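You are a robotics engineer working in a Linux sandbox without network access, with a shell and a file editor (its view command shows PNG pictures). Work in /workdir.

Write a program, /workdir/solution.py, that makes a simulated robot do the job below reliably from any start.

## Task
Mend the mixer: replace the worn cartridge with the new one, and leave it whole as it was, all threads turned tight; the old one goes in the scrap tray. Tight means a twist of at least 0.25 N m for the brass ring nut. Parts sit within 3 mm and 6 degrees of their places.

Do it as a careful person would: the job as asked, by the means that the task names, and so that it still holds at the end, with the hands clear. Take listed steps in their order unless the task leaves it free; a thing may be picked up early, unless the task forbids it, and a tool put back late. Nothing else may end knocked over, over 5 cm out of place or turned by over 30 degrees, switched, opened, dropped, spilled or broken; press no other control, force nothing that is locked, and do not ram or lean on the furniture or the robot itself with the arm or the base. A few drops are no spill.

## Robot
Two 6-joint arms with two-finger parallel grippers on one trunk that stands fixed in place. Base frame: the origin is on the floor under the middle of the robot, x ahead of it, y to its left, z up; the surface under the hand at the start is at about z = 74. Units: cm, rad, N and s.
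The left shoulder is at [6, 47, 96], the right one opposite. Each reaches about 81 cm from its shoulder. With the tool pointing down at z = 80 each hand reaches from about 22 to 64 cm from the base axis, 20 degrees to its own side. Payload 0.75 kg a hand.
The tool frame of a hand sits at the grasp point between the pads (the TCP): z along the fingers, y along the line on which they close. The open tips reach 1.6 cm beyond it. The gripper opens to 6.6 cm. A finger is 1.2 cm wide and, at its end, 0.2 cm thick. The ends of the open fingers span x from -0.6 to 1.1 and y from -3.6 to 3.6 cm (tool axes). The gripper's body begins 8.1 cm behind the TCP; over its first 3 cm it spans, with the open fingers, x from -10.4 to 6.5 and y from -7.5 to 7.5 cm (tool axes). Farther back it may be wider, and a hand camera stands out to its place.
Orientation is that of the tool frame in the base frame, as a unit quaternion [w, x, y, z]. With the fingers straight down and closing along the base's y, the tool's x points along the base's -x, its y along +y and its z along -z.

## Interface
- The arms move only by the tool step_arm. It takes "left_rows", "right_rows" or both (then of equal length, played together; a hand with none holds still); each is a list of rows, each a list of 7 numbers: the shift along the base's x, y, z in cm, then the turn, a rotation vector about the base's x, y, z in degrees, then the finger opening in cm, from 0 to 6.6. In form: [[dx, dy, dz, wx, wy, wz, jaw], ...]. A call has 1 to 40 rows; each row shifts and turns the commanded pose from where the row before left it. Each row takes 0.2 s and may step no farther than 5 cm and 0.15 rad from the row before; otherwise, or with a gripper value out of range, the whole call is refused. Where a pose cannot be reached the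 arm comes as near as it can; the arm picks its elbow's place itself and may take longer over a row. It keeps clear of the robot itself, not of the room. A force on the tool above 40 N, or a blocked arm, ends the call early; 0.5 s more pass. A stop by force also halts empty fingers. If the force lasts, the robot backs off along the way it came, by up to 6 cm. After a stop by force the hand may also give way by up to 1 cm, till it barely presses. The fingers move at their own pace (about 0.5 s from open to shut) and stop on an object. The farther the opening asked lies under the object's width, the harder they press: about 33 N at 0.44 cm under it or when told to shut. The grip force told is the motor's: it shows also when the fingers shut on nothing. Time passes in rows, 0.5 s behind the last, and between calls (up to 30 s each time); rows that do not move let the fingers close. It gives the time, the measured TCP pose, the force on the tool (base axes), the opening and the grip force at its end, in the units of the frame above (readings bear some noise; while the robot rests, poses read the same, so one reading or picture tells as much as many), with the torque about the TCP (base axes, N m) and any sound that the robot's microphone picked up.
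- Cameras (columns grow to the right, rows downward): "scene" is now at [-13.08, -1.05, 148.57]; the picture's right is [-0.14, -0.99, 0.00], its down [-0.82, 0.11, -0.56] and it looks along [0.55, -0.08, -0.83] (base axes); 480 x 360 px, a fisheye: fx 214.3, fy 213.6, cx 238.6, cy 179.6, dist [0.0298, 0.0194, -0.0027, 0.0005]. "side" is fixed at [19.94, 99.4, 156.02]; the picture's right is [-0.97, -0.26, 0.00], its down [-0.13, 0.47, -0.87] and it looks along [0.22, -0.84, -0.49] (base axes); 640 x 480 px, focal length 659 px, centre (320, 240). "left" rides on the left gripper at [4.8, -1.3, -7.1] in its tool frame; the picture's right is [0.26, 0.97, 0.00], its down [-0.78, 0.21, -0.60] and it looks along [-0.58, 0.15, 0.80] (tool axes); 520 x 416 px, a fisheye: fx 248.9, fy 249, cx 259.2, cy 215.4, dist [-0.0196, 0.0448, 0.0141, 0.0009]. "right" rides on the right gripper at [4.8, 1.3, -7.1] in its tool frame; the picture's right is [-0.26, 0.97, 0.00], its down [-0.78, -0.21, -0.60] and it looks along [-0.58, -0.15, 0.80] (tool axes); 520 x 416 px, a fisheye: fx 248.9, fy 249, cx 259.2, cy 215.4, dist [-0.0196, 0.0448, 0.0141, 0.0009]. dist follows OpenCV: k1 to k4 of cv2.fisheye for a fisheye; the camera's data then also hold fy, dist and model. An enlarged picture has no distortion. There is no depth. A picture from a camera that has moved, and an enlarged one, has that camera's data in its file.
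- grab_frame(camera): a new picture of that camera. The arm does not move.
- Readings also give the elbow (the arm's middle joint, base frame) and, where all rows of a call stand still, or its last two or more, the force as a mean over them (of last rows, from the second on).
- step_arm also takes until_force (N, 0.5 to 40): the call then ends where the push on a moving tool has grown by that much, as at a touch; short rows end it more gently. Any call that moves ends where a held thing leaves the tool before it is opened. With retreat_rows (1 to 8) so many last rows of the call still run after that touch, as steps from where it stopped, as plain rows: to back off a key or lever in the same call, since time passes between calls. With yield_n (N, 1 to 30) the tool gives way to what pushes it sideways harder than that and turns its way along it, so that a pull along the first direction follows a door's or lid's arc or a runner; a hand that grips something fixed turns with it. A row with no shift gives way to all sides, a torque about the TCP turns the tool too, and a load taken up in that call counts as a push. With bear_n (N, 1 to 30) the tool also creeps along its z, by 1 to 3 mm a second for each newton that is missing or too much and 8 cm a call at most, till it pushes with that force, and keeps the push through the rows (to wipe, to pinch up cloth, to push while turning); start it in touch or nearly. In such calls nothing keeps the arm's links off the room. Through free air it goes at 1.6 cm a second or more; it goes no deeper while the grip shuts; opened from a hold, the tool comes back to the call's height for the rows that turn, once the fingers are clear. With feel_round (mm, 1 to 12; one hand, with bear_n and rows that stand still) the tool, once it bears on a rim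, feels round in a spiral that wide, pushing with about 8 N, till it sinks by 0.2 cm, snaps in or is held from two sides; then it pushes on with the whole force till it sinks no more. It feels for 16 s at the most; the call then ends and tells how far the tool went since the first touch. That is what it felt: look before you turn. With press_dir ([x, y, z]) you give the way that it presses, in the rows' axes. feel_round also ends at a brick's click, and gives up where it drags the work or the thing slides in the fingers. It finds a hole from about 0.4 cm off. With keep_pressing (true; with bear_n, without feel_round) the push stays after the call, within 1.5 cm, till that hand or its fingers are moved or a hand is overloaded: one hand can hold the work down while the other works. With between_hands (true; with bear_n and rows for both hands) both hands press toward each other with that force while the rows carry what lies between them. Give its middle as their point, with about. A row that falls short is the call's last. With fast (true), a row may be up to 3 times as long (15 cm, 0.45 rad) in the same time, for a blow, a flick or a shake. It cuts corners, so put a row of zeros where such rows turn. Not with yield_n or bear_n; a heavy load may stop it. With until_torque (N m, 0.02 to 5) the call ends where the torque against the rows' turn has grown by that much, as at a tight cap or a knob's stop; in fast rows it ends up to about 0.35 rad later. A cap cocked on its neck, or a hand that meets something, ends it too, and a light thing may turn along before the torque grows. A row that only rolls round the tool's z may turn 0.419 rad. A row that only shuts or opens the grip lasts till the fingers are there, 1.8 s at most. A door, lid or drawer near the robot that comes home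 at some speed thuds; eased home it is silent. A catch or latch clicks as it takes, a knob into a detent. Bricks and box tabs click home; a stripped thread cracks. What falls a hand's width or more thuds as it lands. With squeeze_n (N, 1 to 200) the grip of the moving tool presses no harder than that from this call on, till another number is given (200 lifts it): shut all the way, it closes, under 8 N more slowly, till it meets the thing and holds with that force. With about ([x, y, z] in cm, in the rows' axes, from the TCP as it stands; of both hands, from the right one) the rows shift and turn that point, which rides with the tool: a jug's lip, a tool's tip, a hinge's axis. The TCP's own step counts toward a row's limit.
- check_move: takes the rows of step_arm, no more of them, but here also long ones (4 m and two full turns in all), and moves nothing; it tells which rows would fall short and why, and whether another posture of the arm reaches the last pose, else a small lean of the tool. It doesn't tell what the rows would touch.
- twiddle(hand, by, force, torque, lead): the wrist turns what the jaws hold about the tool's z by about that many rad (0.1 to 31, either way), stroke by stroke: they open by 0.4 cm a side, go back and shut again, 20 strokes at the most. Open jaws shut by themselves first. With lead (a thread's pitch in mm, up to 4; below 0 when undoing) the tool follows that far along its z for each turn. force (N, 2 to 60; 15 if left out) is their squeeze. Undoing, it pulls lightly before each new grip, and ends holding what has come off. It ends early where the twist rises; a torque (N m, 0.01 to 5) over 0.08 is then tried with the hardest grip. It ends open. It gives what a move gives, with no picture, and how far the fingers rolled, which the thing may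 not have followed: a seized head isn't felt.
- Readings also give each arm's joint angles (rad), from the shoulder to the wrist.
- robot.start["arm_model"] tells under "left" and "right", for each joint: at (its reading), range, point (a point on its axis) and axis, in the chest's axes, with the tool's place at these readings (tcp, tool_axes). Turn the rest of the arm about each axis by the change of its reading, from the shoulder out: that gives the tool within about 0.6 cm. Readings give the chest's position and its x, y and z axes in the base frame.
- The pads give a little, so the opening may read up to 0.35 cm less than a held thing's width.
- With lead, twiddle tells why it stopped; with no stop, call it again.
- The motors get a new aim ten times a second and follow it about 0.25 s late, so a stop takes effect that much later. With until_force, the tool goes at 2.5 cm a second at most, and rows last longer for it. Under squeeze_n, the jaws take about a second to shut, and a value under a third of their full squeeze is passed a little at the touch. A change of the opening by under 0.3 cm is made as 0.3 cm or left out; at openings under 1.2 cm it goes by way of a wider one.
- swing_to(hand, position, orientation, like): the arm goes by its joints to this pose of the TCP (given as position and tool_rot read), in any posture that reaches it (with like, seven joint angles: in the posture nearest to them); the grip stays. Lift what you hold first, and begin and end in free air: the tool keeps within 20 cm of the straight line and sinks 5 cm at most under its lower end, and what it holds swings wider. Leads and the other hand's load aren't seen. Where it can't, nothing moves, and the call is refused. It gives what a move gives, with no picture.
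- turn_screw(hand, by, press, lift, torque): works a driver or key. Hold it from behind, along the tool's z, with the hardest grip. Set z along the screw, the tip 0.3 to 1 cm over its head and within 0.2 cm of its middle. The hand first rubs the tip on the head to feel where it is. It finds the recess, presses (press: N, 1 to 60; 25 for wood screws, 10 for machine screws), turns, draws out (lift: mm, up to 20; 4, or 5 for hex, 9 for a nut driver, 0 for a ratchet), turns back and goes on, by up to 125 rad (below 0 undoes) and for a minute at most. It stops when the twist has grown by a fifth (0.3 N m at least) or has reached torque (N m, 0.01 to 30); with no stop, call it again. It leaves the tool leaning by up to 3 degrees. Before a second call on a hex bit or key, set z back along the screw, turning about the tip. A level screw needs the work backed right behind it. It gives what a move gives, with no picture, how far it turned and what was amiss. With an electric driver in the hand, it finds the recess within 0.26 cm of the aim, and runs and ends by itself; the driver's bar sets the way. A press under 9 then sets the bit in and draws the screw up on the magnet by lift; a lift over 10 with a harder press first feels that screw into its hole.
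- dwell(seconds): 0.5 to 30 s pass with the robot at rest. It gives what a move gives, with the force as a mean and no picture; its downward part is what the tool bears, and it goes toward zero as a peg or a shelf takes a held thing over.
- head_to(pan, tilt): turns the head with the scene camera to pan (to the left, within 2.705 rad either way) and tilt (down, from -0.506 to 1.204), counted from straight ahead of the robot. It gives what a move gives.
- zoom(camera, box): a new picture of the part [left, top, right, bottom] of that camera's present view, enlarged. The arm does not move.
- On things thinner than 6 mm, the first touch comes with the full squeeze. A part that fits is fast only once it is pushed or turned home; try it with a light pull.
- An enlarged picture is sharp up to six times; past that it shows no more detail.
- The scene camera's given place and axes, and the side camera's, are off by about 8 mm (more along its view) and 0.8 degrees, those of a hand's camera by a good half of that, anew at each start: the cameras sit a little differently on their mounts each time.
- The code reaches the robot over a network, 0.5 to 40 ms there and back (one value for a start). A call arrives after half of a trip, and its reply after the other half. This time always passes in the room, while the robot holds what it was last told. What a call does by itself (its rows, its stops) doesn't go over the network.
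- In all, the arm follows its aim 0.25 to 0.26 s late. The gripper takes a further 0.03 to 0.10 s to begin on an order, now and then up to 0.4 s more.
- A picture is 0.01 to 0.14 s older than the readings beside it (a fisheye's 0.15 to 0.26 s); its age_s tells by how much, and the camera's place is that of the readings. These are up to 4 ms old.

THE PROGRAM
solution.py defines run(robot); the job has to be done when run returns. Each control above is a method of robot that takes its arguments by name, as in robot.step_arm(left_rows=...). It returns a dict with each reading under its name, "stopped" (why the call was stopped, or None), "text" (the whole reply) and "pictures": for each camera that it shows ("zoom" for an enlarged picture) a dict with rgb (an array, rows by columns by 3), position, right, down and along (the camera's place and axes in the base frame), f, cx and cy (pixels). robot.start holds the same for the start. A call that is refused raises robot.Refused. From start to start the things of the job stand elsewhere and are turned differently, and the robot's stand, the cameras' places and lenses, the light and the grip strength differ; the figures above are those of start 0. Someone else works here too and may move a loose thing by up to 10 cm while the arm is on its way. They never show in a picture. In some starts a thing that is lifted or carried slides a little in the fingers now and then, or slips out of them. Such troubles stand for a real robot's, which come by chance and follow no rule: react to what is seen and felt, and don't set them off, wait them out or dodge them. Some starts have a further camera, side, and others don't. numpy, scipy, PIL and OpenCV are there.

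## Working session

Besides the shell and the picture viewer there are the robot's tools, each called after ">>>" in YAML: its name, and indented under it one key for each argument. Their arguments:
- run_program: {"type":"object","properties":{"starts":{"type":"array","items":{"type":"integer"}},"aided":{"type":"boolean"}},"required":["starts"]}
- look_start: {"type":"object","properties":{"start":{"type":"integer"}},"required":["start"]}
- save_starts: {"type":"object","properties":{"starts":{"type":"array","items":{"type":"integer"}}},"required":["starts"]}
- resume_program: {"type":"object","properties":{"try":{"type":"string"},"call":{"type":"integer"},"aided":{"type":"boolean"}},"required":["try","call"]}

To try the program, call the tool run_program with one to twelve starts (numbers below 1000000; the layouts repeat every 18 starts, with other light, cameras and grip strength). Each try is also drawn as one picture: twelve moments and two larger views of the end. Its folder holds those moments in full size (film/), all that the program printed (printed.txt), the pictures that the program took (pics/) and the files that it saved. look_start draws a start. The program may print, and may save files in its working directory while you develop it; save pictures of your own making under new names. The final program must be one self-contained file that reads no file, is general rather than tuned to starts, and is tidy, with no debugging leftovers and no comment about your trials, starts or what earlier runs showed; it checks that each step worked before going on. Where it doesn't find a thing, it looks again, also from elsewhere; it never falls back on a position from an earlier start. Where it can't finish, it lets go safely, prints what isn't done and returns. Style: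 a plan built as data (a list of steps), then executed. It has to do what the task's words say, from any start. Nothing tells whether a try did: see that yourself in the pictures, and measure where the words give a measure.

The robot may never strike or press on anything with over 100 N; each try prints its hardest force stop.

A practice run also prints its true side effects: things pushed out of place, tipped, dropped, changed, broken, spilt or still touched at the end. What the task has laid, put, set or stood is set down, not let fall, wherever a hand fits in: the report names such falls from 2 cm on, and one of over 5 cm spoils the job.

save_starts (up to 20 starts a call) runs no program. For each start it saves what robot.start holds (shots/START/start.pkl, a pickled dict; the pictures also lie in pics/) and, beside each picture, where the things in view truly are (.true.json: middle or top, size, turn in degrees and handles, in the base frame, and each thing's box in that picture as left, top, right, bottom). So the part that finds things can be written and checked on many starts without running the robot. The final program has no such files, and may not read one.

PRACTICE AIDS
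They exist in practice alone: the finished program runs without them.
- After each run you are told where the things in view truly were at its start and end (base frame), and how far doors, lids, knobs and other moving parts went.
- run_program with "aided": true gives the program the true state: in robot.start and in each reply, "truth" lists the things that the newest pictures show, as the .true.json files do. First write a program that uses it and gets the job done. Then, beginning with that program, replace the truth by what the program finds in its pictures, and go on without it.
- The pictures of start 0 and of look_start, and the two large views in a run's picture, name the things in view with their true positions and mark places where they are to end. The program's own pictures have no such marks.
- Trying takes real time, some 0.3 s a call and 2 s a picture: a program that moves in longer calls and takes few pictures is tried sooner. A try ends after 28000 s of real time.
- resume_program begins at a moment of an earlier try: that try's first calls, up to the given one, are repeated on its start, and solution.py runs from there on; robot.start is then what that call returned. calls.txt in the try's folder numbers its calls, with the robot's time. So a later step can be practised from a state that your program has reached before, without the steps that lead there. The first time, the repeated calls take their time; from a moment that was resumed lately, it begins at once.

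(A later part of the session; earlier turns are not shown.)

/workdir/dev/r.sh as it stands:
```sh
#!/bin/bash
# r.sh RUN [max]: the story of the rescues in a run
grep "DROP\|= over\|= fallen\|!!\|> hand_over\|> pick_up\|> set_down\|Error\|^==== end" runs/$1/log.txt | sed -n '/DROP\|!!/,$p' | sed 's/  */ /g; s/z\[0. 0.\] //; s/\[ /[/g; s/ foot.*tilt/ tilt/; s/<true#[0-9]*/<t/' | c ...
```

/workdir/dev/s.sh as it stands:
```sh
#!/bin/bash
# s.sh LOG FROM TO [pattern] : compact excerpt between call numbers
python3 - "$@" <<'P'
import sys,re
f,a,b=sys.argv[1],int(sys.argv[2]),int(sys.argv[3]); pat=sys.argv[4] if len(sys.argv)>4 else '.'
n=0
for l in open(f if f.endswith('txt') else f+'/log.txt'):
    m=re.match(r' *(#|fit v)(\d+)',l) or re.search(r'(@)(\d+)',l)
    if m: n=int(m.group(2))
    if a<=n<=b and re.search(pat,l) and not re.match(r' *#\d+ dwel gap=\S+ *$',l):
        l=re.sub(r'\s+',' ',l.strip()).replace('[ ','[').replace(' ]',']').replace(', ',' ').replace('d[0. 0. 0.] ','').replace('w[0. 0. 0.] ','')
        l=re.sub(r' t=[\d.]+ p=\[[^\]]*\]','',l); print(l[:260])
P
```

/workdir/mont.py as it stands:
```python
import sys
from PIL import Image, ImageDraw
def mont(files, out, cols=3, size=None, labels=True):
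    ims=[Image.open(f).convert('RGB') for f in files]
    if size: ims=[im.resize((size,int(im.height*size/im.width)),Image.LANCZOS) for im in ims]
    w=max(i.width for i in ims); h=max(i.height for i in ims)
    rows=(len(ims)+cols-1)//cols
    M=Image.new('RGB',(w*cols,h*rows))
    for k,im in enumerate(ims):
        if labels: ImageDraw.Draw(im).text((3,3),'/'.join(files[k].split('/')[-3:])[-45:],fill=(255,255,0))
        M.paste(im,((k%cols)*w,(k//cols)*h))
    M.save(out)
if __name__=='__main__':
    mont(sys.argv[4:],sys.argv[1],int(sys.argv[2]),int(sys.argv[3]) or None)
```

>>> run_program:
  starts: [0,2,4,8]
  aided: true

```text
start 0: the program ran to its end; ended at 154 s after 118 calls; force stops 0; side effects: none; picture: runs/044_start0/film.png
truly, at the start (base frame, cm): new cartridge middle [54.9, -2.7, 77.4], turned 103.0 degrees; dome cover middle [42.0, -17.0, 87.2], turned -125.0 degrees; mixer lever middle [44.6, -18.8, 91.4], turned -125.0 degrees; scrap tray top [35.1, -5.5, 74.4], turned -173.0 degrees; scrap tray middle [35.1, -5.5, 75.2], turned -173.0 degrees
truly, at the end (base frame, cm): new cartridge middle [54.9, -2.7, 77.4], turned 103.0 degrees; dome cover middle [42.0, -17.0, 87.2], turned -125.0 degrees; mixer lever middle [44.5, -18.9, 91.5], turned -128.0 degrees; scrap tray top [35.1, -5.5, 74.4], turned -173.0 degrees; scrap tray middle [35.1, -5.5, 75.2], turned -173.0 degrees; fork grid middle [63.5, -45.5, 75.3], turned 0.0 degrees
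take the lever off: the lever is not seen in the hand as it should be
take the lever off: the lever is not seen in the hand as it should be
take the lever off: the lever is not seen in the hand as it should be
take the lever off: the lever is not seen in the hand as it should be
take the lever off: the lever is not seen in the hand as it should be
take the lever off: the lever is not seen in the hand as it should be
take the hands away: the lever is not seen in the hand as it should be
take the hands away: the lever is not seen in the hand as it should be
take the hands away: the lever is not seen in the hand as it should be
take the hands away: the lever is not seen in the hand as it should be
take the hands away: the lever is not seen in the hand as it should be
take the hands away: the lever is not seen in the hand as it should be
Not done: take the lever off; take the dome cover off; take the ring nut off; put the worn cartridge in the scrap tray; put the new cartridge in; screw the ring nut on; press the dome cover on; press the lever on

start 2: the program ran to its end; ended at 1207 s after 776 calls; force stops 0; side effects: none; picture: runs/044_start2/film.png
truly, at the start (base frame, cm): new cartridge middle [37.5, 15.6, 77.4], turned 39.0 degrees; dome cover middle [42.0, -7.0, 87.2], turned -125.0 degrees; mixer lever middle [44.6, -8.8, 91.4], turned -125.0 degrees; scrap tray top [51.9, 14.5, 74.4], turned 75.0 degrees; scrap tray middle [51.9, 14.5, 75.2], turned 75.0 degrees
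truly, at the end (base frame, cm): new cartridge middle [42.0, -7.0, 87.6], turned -125.0 degrees; brass ring nut middle [42.0, -7.0, 87.2], turned -26.0 degrees; dome cover middle [42.0, -7.0, 87.2], turned -127.0 degrees; mixer lever middle [44.6, -8.8, 91.4], turned -125.0 degrees; worn cartridge middle [52.1, 14.3, 77.8], turned -16.0 degrees; scrap tray top [51.9, 14.5, 74.4], turned 75.0 degrees
take the dome cover off: the dome cover slipped out of the hand
put the new cartridge in: the new cartridge slipped out of the hand
press the lever on: the lever slipped out of the hand
The mixer is mended.

start 4: the program ran to its end; ended at 1111 s after 609 calls; force stops 0; side effects: mixer worn was dropped, not set down; picture: runs/044_start4/film.png
truly, at the start (base frame, cm): new cartridge middle [33.8, 0.0, 77.4], turned -139.0 degrees; dome cover middle [42.0, -12.0, 87.2], turned -125.0 degrees; mixer lever middle [44.6, -13.8, 91.4], turned -125.0 degrees; scrap tray top [48.1, 7.8, 74.4], turned -122.0 degrees; scrap tray middle [48.1, 7.8, 75.2], turned -122.0 degrees
truly, at the end (base frame, cm): new cartridge middle [32.0, 0.8, 77.4], turned -153.0 degrees; brass ring nut middle [29.4, 4.0, 75.0], turned -30.0 degrees; dome cover middle [30.2, -9.1, 76.0], turned -14.0 degrees; mixer lever middle [30.6, -26.3, 75.9], turned -150.0 degrees; worn cartridge middle [36.5, -5.7, 75.5], turned 16.0 degrees; scrap tray top [48.1, 7.8, 74.4], turned -122.0 degrees; dome nut middle [56.0, 57.0, 75.0], turned 90.0 degrees
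take the ring nut off: the ring nut slipped out of the hand
put the worn cartridge in the scrap tray: the worn cartridge slipped out of the hand
put the worn cartridge in the scrap tray: the worn cartridge is not seen
put the worn cartridge in the scrap tray: the left hand cannot get at the worn cartridge
put the worn cartridge in the scrap tray: the worn cartridge is not seen
put the worn cartridge in the scrap tray: the right arm was stopped: out of reach
put the worn cartridge in the scrap tray: the right arm was stopped: out of reach
Not done: put the worn cartridge in the scrap tray; put the new cartridge in; screw the ring nut on; press the dome cover on; press the lever on

start 8: the program ran to its end; ended at 1377 s after 857 calls; force stops 0; side effects: none; picture: runs/044_start8/film.png
truly, at the start (base frame, cm): new cartridge middle [52.0, 5.7, 77.4], turned -135.0 degrees; dome cover middle [42.0, -12.0, 87.2], turned -125.0 degrees; mixer lever middle [44.6, -13.8, 91.4], turned -125.0 degrees; scrap tray top [39.8, 26.1, 74.4], turned -90.0 degrees; scrap tray middle [39.8, 26.1, 75.2], turned -90.0 degrees
truly, at the end (base frame, cm): new cartridge middle [42.0, -12.0, 87.6], turned 54.0 degrees; dome cover middle [42.0, -12.0, 87.2], turned -122.0 degrees; mixer lever middle [44.7, -13.8, 91.4], turned -124.0 degrees; worn cartridge middle [39.7, 26.0, 77.8], turned -46.0 degrees; scrap tray top [39.8, 26.1, 74.4], turned -90.0 degrees; scrap tray middle [39.8, 26.1, 75.2], turned -90.0 degrees; dome nut middle [56.0, 57.0, 75.0], turned 90.0 degrees
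put the worn cartridge in the scrap tray: the worn cartridge slipped out of the hand
put the new cartridge in: the new cartridge slipped out of the hand
press the lever on: the lever slipped out of the hand
The mixer is mended.
```

```bash
cd /workdir && dev/s.sh runs/044_start0 43 52 | cut -c1-200 | head -30; dev/r.sh 044_start4 60; dev/r.sh 044_start2 | grep -A8 "DROP new"; dev/r.sh 044_start8 | grep -A8 "DROP new"
```

```text
#43 r n10 d[0.06 0.05 3.53] w[1.1 -1.3 -0.1] F=[1.7 2.1 -6.2] Tz=-0.04 gap=4.68 gf=0.1 heard: pop
#44 r n2 F=[4.8 4.2 0.6] Tz=0.01 gap=4.07 gf=33.3
#45 r n10 d[0.06 0.05 3.53] w[1.1 -1.3 -0.1] F=[2.1 1.7 -5.7] Tz=0.01 gap=4.66 gf=0.0
> set_aside right @45
> set_down right [28.49 -28.08 74.] z[0. 0.] yaw -60.0 @45
> travel right [28.59 -28.33 79.09] z[0.5 0.1] yaw 120.1 @45
#46 r n13 d[-13.25 -11.37 -19.5] w[0. 3.6 -24.5] F=[0.5 2.6 5.2] Tz=0.04 gap=4.66 gf=0.0
fit v49 lever n131 sc11 sh0.08 wh0.06 d[-0.08 -0.08 -0.06] [-0.5 0.3 0.]
fit v49 lever n129 sc10 sh0.08 wh0.05 d[0.18 0.04 0.14] [-0.2 -0.5 -0.]
fit v49 lever n140 sc5 sh0.05 wh0.04 d[-0.41 -0.02 -0.27] [-0.2 1.3 -0.]
fit v50 lever n131 sc6 sh0.05 wh0.04 d[0.15 -0.07 -0.09] [-0.8 -2. 0.]
!! the lever is not seen in the hand as it should be
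> recover @50
> rise right 5.00 @50
#51 r n7 d[0.49 0.39 6.18] w[1.1 -1.4 -0.1] F=[-0.5 1.3 -8.6] Tz=0.04 gap=4.66 gf=0.1
> take_off lever @51
> set_aside right @51
> set_down right [28.49 -28.08 74.] z[0. 0.] yaw -60.0 @51
> travel right [28.59 -28.33 79.09] z[0.5 0.1] yaw 120.1 @51
#52 r n3 d[-0.41 -0.41 -6.52] w[-0.7 1.6 0.7] F=[1.2 1.8 5.3] Tz=0.03 gap=4.66 gf=0.0
 DROP ring nut (6, 'top') [41.07 -11.22 92.81]
 !! the ring nut slipped out of the hand
 = over 0.15 [28.52 -9.71 77.01] lean 5 <t [42.0, -12.0, 87.6] tilt 0>
 = over 0.49 [40.87 -11.27 86.65] lean 0 <t [42.0, -12.0, 87.6] tilt 0>
 > pick_up right ring nut @192
 = fallen True [40.88 -11.24 86.67] lean 0 <t [42.0, -12.0, 87.6] tilt 0>
 = fallen True [40.89 -11.26 86.65] lean 0 <t [42.0, -12.0, 87.6] tilt 0>
 > set_down right [28.07 4.73 74. ] yaw -120.0 @211
 > pick_up right worn cartridge (0,) @232
 > set_down right [37.67 1.13 74. ] yaw -75.0 @243
 DROP worn cartridge (7, 'mid') [38.35 -1.79 81.51]
 !! the worn cartridge slipped out of the hand
 = over 0.48 [30.92 1.63 74.49] lean 5 <t [36.5, -5.7, 75.5] tilt 90>
 > pick_up left worn cartridge [0, 15, 28] @256
 !! the worn cartridge is not seen
 = over 0.48 [30.91 1.67 74.45] lean 5 <t [36.5, -5.7, 75.5] tilt 90>
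 = over 0.22 [40.63 -10.96 84.3 ] lean 8 <t [36.5, -5.7, 75.5] tilt 90>
 = over 0.43 [36.32 -8.18 75.32] lean 88 <t [36.5, -5.7, 75.5] tilt 90>
 = over 0.20 [33.3 -7.94 78.52] lean 5 <t [36.5, -5.7, 75.5] tilt 90>
 = over 0.42 [23.19 8.3 76.15] lean 91 <t [36.5, -5.7, 75.5] tilt 90>
 = over 0.20 [58.87 -22.12 74.08] lean 1 <t [36.5, -5.7, 75.5] tilt 90>
 = over 0.48 [30.81 1.51 74.07] lean 0 <t [36.5, -5.7, 75.5] tilt 90>
 > pick_up left worn cartridge @353
 !! the left hand cannot get at the worn cartridge
 = over 0.00 [30.81 1.52 74.22] lean 3 <t [36.5, -5.7, 75.5] tilt 90>
 = over 0.23 [40.69 -11.1 84.46] lean 6 <t [36.5, -5.7, 75.5] tilt 90>
 = over 0.44 [36.37 -8.16 75.32] lean 88 <t [36.5, -5.7, 75.5] tilt 90>
 = over 0.19 [33.36 -7.92 79.13] lean 6 <t [36.5, -5.7, 75.5] tilt 90>
 = over 0.43 [23.16 7.47 76.59] lean 91 <t [36.5, -5.7, 75.5] tilt 90>
 = over 0.29 [59.35 -22.03 74.16] lean 6 <t [36.5, -5.7, 75.5] tilt 90>
 = over 0.41 [36.38 -8.07 75.1 ] lean 86 <t [36.5, -5.7, 75.5] tilt 90>
 > pick_up right worn cartridge @398
 = fallen False [23.16 7.47 76.59] lean 91 <t [36.5, -5.7, 75.5] tilt 90>
 = over 0.50 [30.91 1.7 74.4 ] lean 5 <t [36.5, -5.7, 75.5] tilt 90>
 = over 0.22 [40.65 -10.96 84.25] lean 8 <t [36.5, -5.7, 75.5] tilt 90>
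 = over 0.45 [36.33 -8.19 75.41] lean 88 <t [36.5, -5.7, 75.5] tilt 90>
 = over 0.19 [31.33 -12.48 79.88] lean 61 <t [36.5, -5.7, 75.5] tilt 90>
 = over 0.43 [23.23 8.41 75.99] lean 91 <t [36.5, -5.7, 75.5] tilt 90>
 = over 0.27 [60.28 -21.96 72.49] lean 7 <t [36.5, -5.7, 75.5] tilt 90>
 = over 0.35 [21.34 8.76 74.92] lean 85 <t [36.5, -5.7, 75.5] tilt 90>
 !! the worn cartridge is not seen
 = over 0.00 [30.93 1.68 73.2 ] lean 3 <t [36.5, -5.7, 75.5] tilt 90>
 = over 0.22 [40.68 -10.97 84.27] lean 8 <t [36.5, -5.7, 75.5] tilt 90>
 = over 0.46 [36.39 -8.23 75.36] lean 88 <t [36.5, -5.7, 75.5] tilt 90>
 = over 0.20 [33.42 -7.95 79.11] lean 6 <t [36.5, -5.7, 75.5] tilt 90>
 = over 0.41 [36.34 -8.22 75.32] lean 88 <t [36.5, -5.7, 75.5] tilt 90>
 = over 0.43 [21.88 -26.49 74.21] lean 95 <t [36.5, -5.7, 75.5] tilt 90>
 = over 0.42 [36.32 -8.18 75.4 ] lean 89 <t [36.5, -5.7, 75.5] tilt 90>
 > pick_up right worn cartridge @558
 !! the right arm was stopped: out of reach
 = over 0.45 [30.9 1.71 74.26] lean 4 <t [36.5, -5.7, 75.5] tilt 90>
 = over 0.21 [40.64 -11.06 84.35] lean 7 <t [36.5, -5.7, 75.5] tilt 90>
 = over 0.45 [36.29 -8.14 75.42] lean 88 <t [36.5, -5.7, 75.5] tilt 90>
 = over 0.18 [33.3 -7.94 78.94] lean 6 <t [36.5, -5.7, 75.5] tilt 90>
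 = over 0.40 [36.32 -8.14 75.36] lean 88 <t [36.5, -5.7, 75.5] tilt 90>
 = over 0.06 [61.19 -17.77 76.24] lean 88 <t [36.5, -5.7, 75.5] tilt 90>
 = over 0.42 [19.48 -30.23 76.03] lean 92 <t [36.5, -5.7, 75.5] tilt 90>
 > pick_up right worn cartridge @605
 !! the right arm was stopped: out of reach
==== end @609 t=1110.8
 DROP new cartridge (8, 'low') [30.73 -2.85 78.82]
 !! the new cartridge slipped out of the hand
 = over 0.50 [28.4 -4.64 75.4 ] lean 89 <t [28.2, -0.4, 75.5] tilt 90>
 > pick_up right new cartridge @360
 = fallen True [28.46 -4.65 75.39] lean 88 <t [28.2, -0.4, 75.5] tilt 90>
 = fallen True [28.45 -4.62 75.37] lean 88 <t [28.2, -0.4, 75.5] tilt 90>
 > hand_over right right (0,) @384
 > set_down left [31.13 -3.8 74. ] yaw -120.0 @415
 > pick_up right new cartridge (0,) @435
 DROP new cartridge (8, 'high') [37.06 -6.94 86.13]
 !! the new cartridge slipped out of the hand
 = over 0.47 [32.84 -11.52 74.22] lean 1 <t [33.7, -11.4, 77.4] tilt 0>
 > pick_up right new cartridge (0,) @408
 > pick_up right ring nut (0, 15, 28) @475
 > pick_up right dome cover (0, 15, 28) @587
 > pick_up right lever (0,) @701
 DROP lever (11, 'top') [40.87 -11.79 93.42]
 !! the lever slipped out of the hand
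```

```bash
cd /workdir && grep -B2 "= over 0.4[23] \[2[13]" runs/044_start4/log.txt | grep "fit v" | cut -c1-70 | head -8; N=$(grep -B1 "= over 0.4[238] \[\(2[13]\|30\|36\)" runs/044_start4/log.txt | grep -o "fit v[0-9]*" | cut -c5- | sed -n '1p;3p;4p;6p;$p'); echo $N; python3 mont.py /tmp/m.png 5 330 $(for n in $N; do echo runs/044_start4/$n.jpg; done)
```

```text
   fit v342 worn cartridge n96 sc23 sh0.25 wh0.19 d[ 0.03 -0.12  0.02]
   fit v343 worn cartridge n100 sc45 sh0.45 wh0.39 d[ 0.01  0.03 -0.  
   fit v386 worn cartridge n93 sc37 sh0.41 wh0.36 d[-0.25 -0.11 -0.15]
   fit v387 worn cartridge n100 sc47 sh0.47 wh0.41 d[0.1  0.3  0.02] [
         fit v436 worn cartridge n96 sc33 sh0.35 wh0.31 d[ 0.01 -0.03 
         fit v437 worn cartridge n100 sc47 sh0.47 wh0.41 d[-0.04 -0.09
v256 v331 v343 v387 v558
```

View /tmp/m.png

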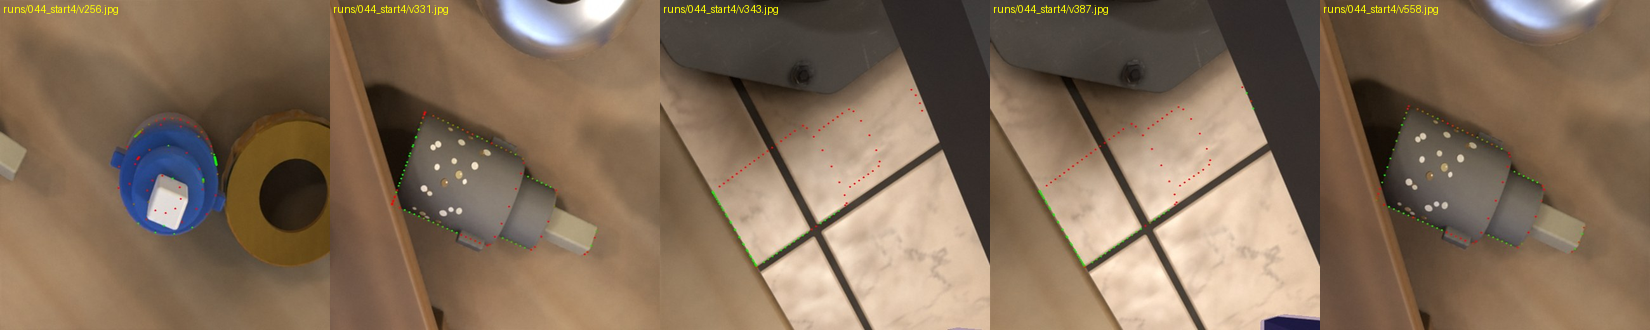

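```bash
cd /workdir; wc -l src/*.py dev/*; cat build.sh; cat src/f_job.py
```

```text
   139 src/a_math.py
   289 src/b_vision.py
   229 src/c_shapes.py
   162 src/cc_find.py
   381 src/d_arm.py
   252 src/e_bench.py
   604 src/f_job.py
     0 dev/G.json
     0 dev/G2.json
    63 dev/aid.py
    26 dev/b2.py
    23 dev/b3.py
    17 dev/b4.py
    74 dev/ba.py
    42 dev/ba1.py
    47 dev/ba_m.py
    26 dev/ba_m2.py
    16 dev/bias.py
     9 dev/borders.pkl
    24 dev/cal1.py
    27 dev/cal2.py
    10 dev/cal3.py
    37 dev/drop.py
    66 dev/dry.py
     9 dev/dry2.sh
    29 dev/dryfall.py
    27 dev/e1.py
    32 dev/e2.py
    19 dev/e3.py
    22 dev/e4.py
    18 dev/e5.py
     9 dev/e6.py
     8 dev/e7.py
    10 dev/e8.py
     2 dev/ed.py
    26 dev/fing1.py
    32 dev/fing2.py
    14 dev/fing3.py
    14 dev/fr1.py
    13 dev/fr2.py
    43 dev/geo1.py
    28 dev/geo2.py
    58 dev/h1.py
    33 dev/inject.py
    19 dev/kin.py
    10 dev/lg.py
    54 dev/lib0.py
     9 dev/lie.py
     1 dev/lt.sh
    18 dev/off.py
    15 dev/ortho.py
    16 dev/plot.py
    12 dev/plotrec.py
     3 dev/r.sh
    13 dev/s.sh
    10 dev/s1.py
    22 dev/shares.py
    16 dev/slides.py
   124 dev/track.py
    26 dev/under.py
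    57 dev/vis0.py
   129 dev/wrap.py
    31 dev/x0.py
  3594 total
#!/bin/bash
cd /workdir; cat src/*.py "$@" > solution.py; python3 -m py_compile solution.py


# ---------------------------------------------------------------- the job

STROKE = 90             # the wrist turns the nut from so many degrees on one side to as many on the other
TIGHT = 0.55            # N m as read; the reading holds some friction
MEETING = (37, 0, 110)  # where one hand passes a part to the other
AREAS = [((47, -20), 26), ((47, 0), 26), ((47, 20), 26)]      # middles and half widths of what lies within reach


def fitting_tilts(part):
    """A part that has to be turned to the mixer is held with the fingers straight down."""
    return TILTS[:1] if part.period else TILTS


class Job:
    def __init__(self, robot):
        self.robot, self.arms = robot, [Arm(robot, name) for name in ("right", "left")]
        self.head = self.bench = self.main = None
        self.finds = []

    # -- getting about

    def park(self, arm):
        if apart(arm.pose, arm.parking)[0] > 5:
            arm.go(*(self.bench.route(arm, arm.parking, arm.jaw) if self.bench else [arm.parking]), pace=3)

    def travel(self, arm, goal, jaw=OPEN):
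        for other in self.arms:
            if other is not arm:
                self.park(other)
        arm.go(*self.bench.route(arm, goal, jaw), pace=3, jaw=None if arm.held else jaw)

    def rise(self, arm, cm, pace=1.0):
        arm.go(arm.within_reach(shift(z=cm) @ arm.pose), pace=pace)

    def let_go(self, arm, jaw=OPEN):
        arm.ease()
        arm.grip(jaw)
        self.rise(arm, LIFT + 1)

    # -- looking

    def survey(self):
        """Find the mixer and the table's edges."""
        for arm in self.arms:
            self.park(arm)
        self.head = Head(self.robot)
        mixer = self.find_mixer()
        at, view = mixer[:3, 3], self.head.first
        front = nearest_border(view, at, 180, 4, (-35, 35), -LIGHT / 0.2)
        if front is None:
            raise Trouble("the table's edge is not seen")
        sides = [nearest_border(view, at, way, 4, (-15, 15), -LIGHT / 0.2) for way in (-90, 90)]
        leaflet = nearest_border(view, at + [-3, 25, 0], 0, 24, (-25, 25), BLUE / 0.09)
        self.bench = Bench(mixer, [edge for edge in (front, *sides, leaflet) if edge is not None], leaflet)
        self.arms.sort(key=lambda arm: norm(arm.points[1] - at))
        self.main = self.arms[0]

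    def find_mixer(self):
        shape = mixer_shape({part: part.home for part in (WORN, NUT, DOME, LEVER)})
        for middle, half in AREAS:
            view = self.head.look(np.array([*middle, TABLE + 8]), half)
            for lever in lever_guesses(view, np.array([*middle, TABLE + LEVER.home]), half):
                guess, cov = inv(view.pose) @ lever @ shift(z=-LEVER.home), spread((2, 2, 0.8), (0.8, 0.8, 8))
                dots = view.project(apply(lever, DOTS))
                found = fit(view, *pinned(view, guess, cov, DOTS + UP * LEVER.home, dots, 1.0), shape)
                if found.share > 0.45:
                    return stood(view, found.pose)
        raise Trouble("the mixer is not seen")

    def calibrate(self):
        """Let each hand learn its true place from a few views of the mixer."""
        mixer, shape = self.bench.mixer, mixer_shape(self.bench.seated)
        for arm in self.arms[::-1]:
            arm.anchor, good = mixer, 0
            tilt, turns = (0, (0, 55, -55, 25, -25, 90)) if arm is self.main else (25, (0, 25, -25, 10, -10, 35))
            for askew in turns:
                self.travel(arm, arm.within_reach(arm.facing(apply(mixer, (0, 0, 24 if good else 27)), askew, tilt)))
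                view = arm.look()
                if arm.learn_seat(view):
                    levers = [] if good else lever_guesses(view, apply(mixer, UP * LEVER.home), 10)
                    options = [view.project(apply(lever, DOTS)) for lever in levers] + [None]
                    good += any(arm.learn_place(view, mixer, shape, dots) for dots in options)
                if good == 3:
                    break
            else:
                raise Trouble("the %s hand's camera does not see the mixer" % arm.name)

    def sight_mixer(self, arm, doubtful=None):
        view = arm.look()
        if arm.held:
            view.hide_part(arm.held, arm.pose @ arm.hold)
        if not arm.learn_place(view, self.bench.mixer, mixer_shape(self.bench.seated, doubtful)):
            raise Trouble("the mixer does not look as it should")
        return view

    def sight(self, camera, part, middle=None, half=14):
        """Look for a part on the table, round middle or its last place. True if it is found."""
        last = self.bench.places.get(part)
        middle, hand = last[:3, 3] if middle is None else middle, camera is not self.head
        view = camera.look() if hand else camera.look(middle, half)
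        self.bench.hide_others(view, part)
        if hand and camera.held:
            view.hide_part(camera.held, camera.pose @ camera.hold)
        options = [guess for guess in guesses(view, part, middle, half) if self.bench.inland(guess[:3, 3]) > -1][:4]
        if last is not None:
            options.sort(key=lambda guess: apart(guess, last)[0])
            options.insert(sum(apart(guess, last)[0] < 2.5 for guess in options), last)
        cov = spread((0.7, 0.7, 0.4), (1.5, 1.5, 15 if part.period else 0.1))
        for guess in options:
            rough = best_fit(view, [inv(view.pose) @ guess @ spin(yaw) for yaw in part.yaws], cov, part.shape)
            if rough.share < 0.25 or rough.score < 10:
                continue
            close, found = closer(camera, view, part, rough)
            if found.share < CLEAR or not right_colour(close, found, part):
                continue
            if hand and part is NEW:
                found = lugs_sorted_out(close, found)
            if hand and part is not TRAY:
                camera.learn_level(close, found)
            self.bench.places[part] = stood(close, found.pose)
            return True
        return False

    def search(self, part):
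        """Look for a part all over the table: with the head, then with the hands."""
        self.bench.forget(part)
        for arm in self.arms:
            self.park(arm)
        if any(self.sight(self.head, part, np.array([*middle, TABLE]), half) for middle, half in AREAS):
            return
        for arm in self.arms:
            for far, side in ((35, 0), (50, 0), (50, -12), (35, 14)):
                at = np.array([far, side * arm.side, TABLE])
                self.travel(arm, arm.within_reach(arm.facing(at + 26 * UP)))
                if self.sight(arm, part, at, 22):
                    return
        raise Trouble("the %s is not seen" % part.name)

    def sight_fallen(self, arm, part):
        """Look anew at a fallen part. True if it is still there."""
        view, pose = arm.look(), self.bench.places[part]
        rough = fit(view, inv(view.pose) @ pose, spread(0.45, (4, 4, 6 if part is LEVER else 0.1)), part.any_way)
        close, found = closer(arm, view, part, rough, part.any_way)
        if found.whole > CLEAR:
            self.bench.places[part] = close.pose @ found.pose
        return found.whole > CLEAR

    def look_over(self, part, at):
        """Look from above for a part that lies any way near a point. Gives how well it shows, and its pose."""
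        bench, above, shape = self.bench, np.array([*at[:2], TABLE + 24]), part.any_way
        arm = max(self.arms, key=lambda arm: min(arm.spare(arm.facing(above)), 0))
        self.travel(arm, arm.within_reach(arm.facing(above)))
        view = arm.look()
        if bench.on_axis(upright(at)):
            arm.learn_place(view, bench.mixer, mixer_shape(bench.seated))
            view, groups, slide = arm.enlarge(square(at, 6)), perched_poses(part, bench.mixer), 0.5
            shape = seated_shape(part) if part in (NEW, WORN) else shape
        else:
            levels = [0, BLOCK[2]] if norm((at - bench.mixer[:3, 3])[:2]) < 14 else [0]
            view, groups, slide = arm.enlarge(square(at, 8)), lying_poses(part, at, levels), 1.7
            bench.hide_others(view, part)
        close, found = closer(arm, view, part, best_lie(view, part, groups, shape, slide), shape)
        return found.whole * right_colour(close, found, part), close.pose @ found.pose

    def search_fallen(self, part):
        """Look for a part that may have fallen: on the mixer, wherever the table has changed, and where it was."""
        bench = self.bench
        bench.forget(part)
        for arm in self.arms:
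            self.park(arm)
        self.robot.dwell(seconds=2)
        view, last = self.head.look(*WORKPLACE), bench.last[part][:3, 3]
        bench.hide_others(view, part)
        points = [at for at in self.head.changes(view) if bench.inland(at) > -2][:5]
        points.insert(1, bench.mixer[:3, 3] + UP * (part.home + 2))
        merit, pose = CLEAR, None
        for at in points + ([last] if last[2] < TABLE + 8 else []):
            shows, seen = self.look_over(part, at)
            shows -= 0.06 * sum(thing is part and apart(seen, tried)[0] < 3 for thing, tried in self.finds)
            if shows > merit:
                merit, pose = shows, seen
            if merit > 0.44:
                break
        if pose is None:
            raise Trouble("the %s is not seen" % part.name)
        self.finds.append((part, pose))
        bench.note_fallen(part, pose)

    def locate(self, part):
        if self.bench.knows(part) or self.holder(part):
            return
        if part.lies and part in self.bench.last:
            self.search_fallen(part)
        else:
            self.search(part)

    # -- taking and setting down

    def sight_again(self, arm, part):
        if part in self.bench.seated:
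            self.sight_mixer(arm)
        elif part in self.bench.fallen:
            return self.sight_fallen(arm, part) or self.search_fallen(part)
        else:
            return self.sight(arm, part) or self.search(part)
        return True

    def reach_for(self, arm, part, tilts=(0,)):
        """Bring the open fingers round a part, wherever it is. Gives its width between them."""
        seen = False
        for _ in range(7):
            grip = self.bench.best_grip(arm, part, tilts)
            if grip is None:
                raise Trouble("the %s hand cannot get at the %s" % (arm.name, part.name))
            (tool, width), fallen = grip, part in self.bench.fallen
            ready = shift(z=LIFT + fallen) @ tool
            if seen and arm.is_at(ready, 0, 0.25 if fallen else 0.15):
                (arm.sink if fallen else arm.lower_to)(tool)
                return width
            distance, angle = apart(arm.pose, ready)
            if seen and distance < 5 and angle < 10:
                arm.settle(ready, within=0.08)
            else:
                self.travel(arm, arm.within_reach(shift(z=2.6) @ ready), self.bench.jaw(part, width))
            seen = self.sight_again(arm, part)
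        raise Trouble("the hand does not come to rest over the %s" % part.name)

    def pick_up(self, arm, part, tilts=(0,)):
        """Take a part and lift it straight up: off the table, or clear of the mixer."""
        width = self.reach_for(arm, part, tilts)
        pose = self.bench.pose(part)
        self.bench.forget(part)
        arm.shut_on(part, width)
        arm.held, arm.hold = part, inv(arm.pose) @ pose
        if self.bench.on_axis(pose):
            self.rise(arm, max((self.clear_of_mixer() - pose)[2, 3], 2), pace=0.5)
        else:
            self.rise(arm, 3.5)
            if arm.has(part):
                arm.measure_hold(arm.look())

    def clear_of_mixer(self):
        """The pose of a part that hangs clear over the mixer's axis."""
        top = max([MIXER.bars[1][1][2]] + [z + part.skin()[-1][:, 2].max() for part, z in self.bench.seated.items()])
        return self.bench.mixer @ shift(z=top + 2)

    def take_out(self, part, tilts=(0,)):
        if part is NUT:
            self.unscrew()
        self.pick_up(self.main, part, tilts)

    def set_down(self, arm, pose):
        """Stand the held part in a pose on the table or in the tray."""
        part = arm.held
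        self.travel(arm, shift(z=3.2) @ pose @ inv(arm.hold))
        arm.measure_hold(arm.look())
        tool = pose @ inv(arm.hold)
        arm.settle(shift(z=0.8) @ tool, tip=part.grip, within=0.25, tries=3)
        arm.lower_to(tool, 0.1)
        while arm.strain < 0.25 and arm.over(tool) > -0.6:
            arm.lower(0.25)
        self.bench.places[part] = upright([*(arm.pose @ arm.hold)[:2, 3], TABLE], heading(pose))
        self.let_go(arm, opening(part.width))

    def set_aside(self, arm, taker=None, tilts=(0,)):
        """Stand the held part on the table; if that can be, where the taker can get it."""
        part = arm.held
        pose = self.bench.best_spot(arm, part, inv(arm.hold), taker, tilts)[1]
        pose = self.bench.best_spot(arm, part, inv(arm.hold))[1] if pose is None else pose
        if pose is None:
            raise Trouble("there is no room on the table for the %s" % part.name)
        self.set_down(arm, pose)
        if not self.sight(arm, part):
            self.bench.forget(part)
            self.locate(part)

    def put_back(self, arm):
        """Lay the held part down as it was picked up."""
        tool = self.bench.last[arm.held] @ inv(arm.hold)
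        self.travel(arm, shift(z=3.2) @ tool)
        arm.sink(tool)
        self.let_go(arm, opening(arm.width))

    def stand_ready(self, taker, part, tilts):
        """See to it that a part stands on the table where the taker can get it with one of these tilts."""
        bench = self.bench
        for _ in range(4):
            self.locate(part)
            if bench.knows(part) and part not in bench.fallen and bench.best_grip(taker, part, tilts):
                return
            arm = self.holder(part) or self.get_hold(part, taker, tilts)
            self.set_aside(arm if arm.has(part) else self.hand_over(arm, taker, tilts), taker, tilts)
        raise Trouble("the %s does not come within the %s hand's reach" % (part.name, taker.name))

    def holder(self, part):
        return next((arm for arm in self.arms if arm.held is part), None)

    def pincher(self, part):
        return next((arm for arm in self.arms if self.bench.best_pinch(arm, part)), None)

    def get_hold(self, part, taker, tilts):
        """Pick a part up with a hand that can bring it to the taker, or else in any way. Gives that hand."""
        bench = self.bench
        for tilt, arm in product(() if part in bench.fallen else TILTS, self.arms):
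            if bench.best_grip(arm, part, [tilt]) and bench.can_relay(arm, part, tilt, taker, tilts):
                self.pick_up(arm, part, [tilt])
                return arm
        bench.fallen.add(part)
        arm = self.pincher(part) or taker
        self.pick_up(arm, part)
        return arm

    def fetch(self, taker, part, tilts):
        self.stand_ready(taker, part, tilts)
        self.pick_up(taker, part, tilts)

    # -- righting a fallen part

    def hand_over(self, giver, taker, tilts):
        """Pass a part that is held from its side or foot to the other hand, which takes it from its top."""
        part, other = giver.held, self.arms[giver is self.arms[0]]
        tilt = next((tilt for tilt in TILTS if self.bench.can_relay(other, part, tilt, taker, tilts)), 0)
        own = inv(giver.hold)
        grip = second_grip(part, own, giver.width, tilt)[0]
        across = Rotation.align_vectors([[0, other.side, 0]], [own[:3, 2] - grip[:3, 2]])[0].as_matrix()
        meeting = min((shift(*MEETING) @ pitch(degrees) @ frame(across) for degrees in range(0, 360, 20)),
                      key=lambda pose: max(giver.effort(pose @ own), other.effort(pose @ grip)))
        self.travel(giver, giver.waiting)
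        other.grip(opening(part.width))
        try:
            giver.swing(meeting @ own)
            other.swing(meeting @ grip @ shift(z=-9))
            hold = self.close_in(other, part, giver.pose @ giver.hold, grip)
            other.shut_on(part, part.width)
            giver.grip(opening(giver.width))
            other.held, other.hold = part, hold
        finally:
            self.separate(giver, other)
        return other

    def close_in(self, arm, part, pose, grip):
        """Bring the open fingers round a part that the other hand holds out. Gives the part's pose in the tool's axes."""
        cov = spread(0.7, (5, 5, 15 if part.period else 0.1))
        for back in (5, 2.5, 2.5, 2.5):
            view = arm.look()
            rough = best_fit(view, [inv(view.pose) @ pose @ spin(yaw) for yaw in part.yaws], cov, part.shape)
            close, found = closer(arm, view, part, rough)
            if found.share < CLEAR:
                raise Trouble("the %s hand does not see the %s in the other one" % (arm.name, part.name))
            seen = close.pose @ found.pose
            grip = grip if part is LEVER else spin(heading(inv(seen) @ pose)) @ grip
            pose, cov = seen, spread(0.3, (2, 2, 5 if part.period else 0.1))
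            if norm((inv(pose @ grip) @ arm.pose)[:3, 3] + 2.5 * UP) < 0.3:
                break
            arm.go(pose @ grip @ shift(z=-back), pace=1)
        arm.go(pose @ grip, pace=1)
        return inv(arm.pose) @ pose

    def separate(self, *arms):
        """Take the hands apart, the empty one first, and point them down again."""
        for arm in sorted(arms, key=lambda arm: arm.held is not None):
            if not arm.held:
                arm.grip(arm.jaw or opening(arm.gap))
                arm.go(arm.pose @ shift(z=-7 * (arm.pose[1, 3] * arm.side < 6)), pace=1.5)
            arm.swing(arm.waiting if arm.held else arm.parking)

    # -- the nut

    def grip_nut(self, askew):
        self.main.grip(OPEN)
        self.main.roll_round(apply(self.bench.pose(NUT), UP * NUT.grip), askew)
        self.main.shut_on(NUT, NUT.width)

    def leave_nut(self):
        self.main.grip(OPEN)
        self.rise(self.main, LIFT + 1)

    def unscrew(self):
        """Undo the nut till it has risen out of its thread and then follows a light pull."""
        arm, seated = self.main, self.bench.seated
        self.reach_for(arm, NUT)
        for _ in range(14):
            self.grip_nut(-STROKE)
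            arm.roll(2 * STROKE)
            seated[NUT] = min(seated[NUT] + PITCH * 2 * STROKE / 360, NUT.home + THREAD + 0.1)
            if seated[NUT] > NUT.home + THREAD + 0.05 and self.comes_up():
                seated[NUT] = NUT.home + THREAD
                return self.leave_nut()
        raise Trouble("the ring nut does not come off")

    def comes_up(self):
        arm, start = self.main, self.main.pose
        self.rise(arm, 0.8)
        risen = arm.over(start)
        arm.go(start)
        return risen > 0.35

    def screw_home(self):
        arm, seated = self.main, self.bench.seated
        self.reach_for(arm, NUT)
        for stroke in range(12):
            self.grip_nut(STROKE)
            push = 0.8 if stroke < 2 else 0.0
            arm.lower(push)
            if arm.roll(-2 * STROKE, 6, until_torque=0.3)["stopped"]:
                if self.tighten():
                    seated[NUT] = NUT.home
                    return self.leave_nut()
            else:
                arm.lower(-push)
                seated[NUT] = max(seated[NUT] - PITCH * 2 * STROKE / 360, NUT.home)
        raise Trouble("the ring nut does not come tight")

    def tighten(self):
        arm = self.main
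        for _ in range(20):
            arm.roll(-1.5)
            if arm.twist > TIGHT:
                return True
        return False

    # -- fitting

    def enter(self, part):
        """Lead the held part onto the mixer till it has passed where they meet. Gives the tool's pose for home."""
        arm = self.main
        yaws = np.arange(0, 360, part.period or 10)
        yaw = min(yaws, key=lambda yaw: abs(arm.askew(self.bench.mixer @ spin(yaw) @ inv(arm.hold))))
        self.travel(arm, arm.within_reach(self.clear_of_mixer() @ spin(yaw) @ inv(arm.hold)))
        for _ in range(10):
            arm.measure_hold(self.sight_mixer(arm))
            home = self.bench.mixer @ shift(z=part.home) @ spin(yaw) @ inv(arm.hold)
            ready = shift(z=part.meets + 0.45) @ home
            if not arm.is_at(ready, part.grip, part.play):
                arm.settle(ready, part.grip, 0.7 * part.play)
            elif arm.sink(shift(z=max(part.meets - 1.3, 0.5)) @ home, 1.0):
                return home
            else:
                arm.ease()
                self.rise(arm, 1 - arm.over(ready))
        raise Trouble("the %s does not go onto the mixer" % part.name)

    def push_in(self, home):
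        """Lower the cartridge to its seat, feeling for the notches if the lugs miss them."""
        arm = self.main
        arm.sink(home)
        for degrees in (3, -6, 9, -12, 6):
            if arm.over(home) > 0.22:
                arm.lower_to(home, 0.2)
                arm.roll(degrees, 1.5)
        if arm.over(home) > 0.22:
            raise Trouble("the cartridge's lugs do not go into the notches")
        arm.lower_to(home, 0.3)

    def press_on(self, part):
        """Press a part that sits loosely on the mixer home, with the fingertips on its top."""
        arm, grip = self.main, self.bench.best_grip(self.main, part, (0,))
        if grip is None:
            raise Trouble("the hand cannot get over the %s" % part.name)
        tool = shift(z=part.top + TIPS - part.grip) @ grip[0]
        self.travel(arm, arm.within_reach(shift(z=3.5) @ tool), 2.6)
        self.sight_mixer(arm, part)
        arm.settle(shift(z=1.0) @ tool, within=0.15)
        arm.bear_down(shift(z=-0.6) @ tool, 35)
        arm.ease()
        self.rise(arm, 2.5)
        arm.grip(OPEN)
        if not arm.snapped:
            raise Trouble("the %s does not snap home" % part.name)

    def check_seat(self, part):
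        arm, home = self.main, self.bench.mixer @ shift(z=part.home)
        view = self.sight_mixer(arm, part)
        shape = seated_shape(part)
        rough = fit(view, inv(view.pose) @ home, spread((0.06, 0.06, 0.3), (1, 1, 4 if part.period else 0.1)), shape)
        close, found = closer(arm, view, part, rough, shape)
        off = inv(home) @ close.pose @ found.pose
        if found.share < CLEAR or norm(off[:3, 3]) > 0.25 or abs(heading(off)) > 5:
            self.bench.seated[part] += max(off[2, 3], 0)
            raise Trouble("the %s does not sit in its place" % part.name)

    # -- the plan's steps

    def take_off(self, part):
        def merit(tilt):
            return self.bench.best_spot(self.main, part, grip_on(part, tilt))[0] - TILT_COST * tilt
        if part in self.bench.seated:
            self.take_out(part, [max(fitting_tilts(part), key=merit)])
        if self.main.has(part):
            self.set_aside(self.main)
        else:
            self.stand_ready(self.main, part, fitting_tilts(part))

    def scrap(self, part):
        self.locate(part)
        if part in self.bench.seated:
            self.take_out(part)
        self.locate(TRAY)
        arm = self.holder(part)
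        if not arm and self.bench.in_tray(self.bench.pose(part)) and not self.pincher(part):
            return
        if not arm or not arm.has(part) or self.bench.tray_spot(arm, inv(arm.hold)) is None:
            able = {arm: [tilt for tilt in TILTS if self.bench.tray_spot(arm, grip_on(part, tilt)) is not None]
                    for arm in self.arms}
            arm = min(self.arms, key=lambda arm: min(able[arm], default=90))
            if not able[arm]:
                raise Trouble("no hand reaches the scrap tray")
            self.fetch(arm, part, able[arm])
        for _ in range(4):
            pose = self.bench.tray_spot(arm, inv(arm.hold))
            if pose is None:
                raise Trouble("the %s hand does not reach the scrap tray" % arm.name)
            tray = self.bench.places[TRAY]
            self.travel(arm, arm.within_reach(shift(z=6) @ pose @ inv(arm.hold)))
            if not self.sight(arm, TRAY):
                self.search(TRAY)
            elif apart(tray, self.bench.places[TRAY])[0] < 0.7:
                return self.set_down(arm, pose)
        raise Trouble("the scrap tray does not stay in one place")

    def put_on(self, part):
        arm = self.main
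        self.locate(part)
        if part in self.bench.seated:
            self.take_out(part)
        if not arm.has(part):
            self.fetch(arm, part, fitting_tilts(part))
        arm.snapped = False
        home = self.enter(part)
        if part is NEW:
            self.push_in(home)
        elif part is NUT:
            arm.lower_to(shift(z=THREAD) @ home, 0.2)
        else:
            arm.lower_to(home, 0.3)
            arm.bear_down(shift(z=-0.15) @ home, 16)
        self.bench.seated[part] = part.home + THREAD * (part is NUT)
        self.let_go(arm)
        if part is NUT:
            self.screw_home()
        elif part is not NEW and not arm.snapped:
            self.press_on(part)
        self.check_seat(part)

    def withdraw(self):
        for arm in self.arms:
            if arm.held:
                (self.set_aside if arm.has(arm.held) else self.put_back)(arm)
            self.park(arm)

    def recover(self):
        """After a step has failed: take the hands straight up, out of whatever they are at."""
        for part in list(self.bench.fallen) if self.bench else ():
            self.bench.forget(part)
        for arm in self.arms:
            if self.bench and apart(arm.pose, arm.parking)[0] > 5:
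                arm.ease()
                if not arm.held:
                    arm.grip(OPEN)
                self.rise(arm, np.clip(TABLE + 24 - arm.pose[2, 3], 0, 5))


PLAN = [
    ("find the mixer", Job.survey),
    ("find the new cartridge", Job.locate, NEW),
    ("find the scrap tray", Job.locate, TRAY),
    ("calibrate the hands", Job.calibrate),
    ("take the lever off", Job.take_off, LEVER),
    ("take the dome cover off", Job.take_off, DOME),
    ("take the ring nut off", Job.take_off, NUT),
    ("put the worn cartridge in the scrap tray", Job.scrap, WORN),
    ("put the new cartridge in", Job.put_on, NEW),
    ("screw the ring nut on", Job.put_on, NUT),
    ("press the dome cover on", Job.put_on, DOME),
    ("press the lever on", Job.put_on, LEVER),
    ("take the hands away", Job.withdraw),
]
TRIES = 6


def attempt(job, name, step, *things):
    for _ in range(TRIES):
        try:
            step(job, *things)
            return True
        except (Trouble, job.robot.Refused) as trouble:
            print("%s: %s" % (name, trouble))
        try:
            job.recover()
        except (Trouble, job.robot.Refused) as trouble:
            print("backing off: %s" % trouble)
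    return False


def run(robot):
    job = Job(robot)
    for done, step in enumerate(PLAN):
        if not attempt(job, *step):
            attempt(job, *PLAN[-1])
            print("Not done:", "; ".join(name for name, *_ in PLAN[done:-1] or PLAN[-1:]))
            return
    print("The mixer is mended.")
```

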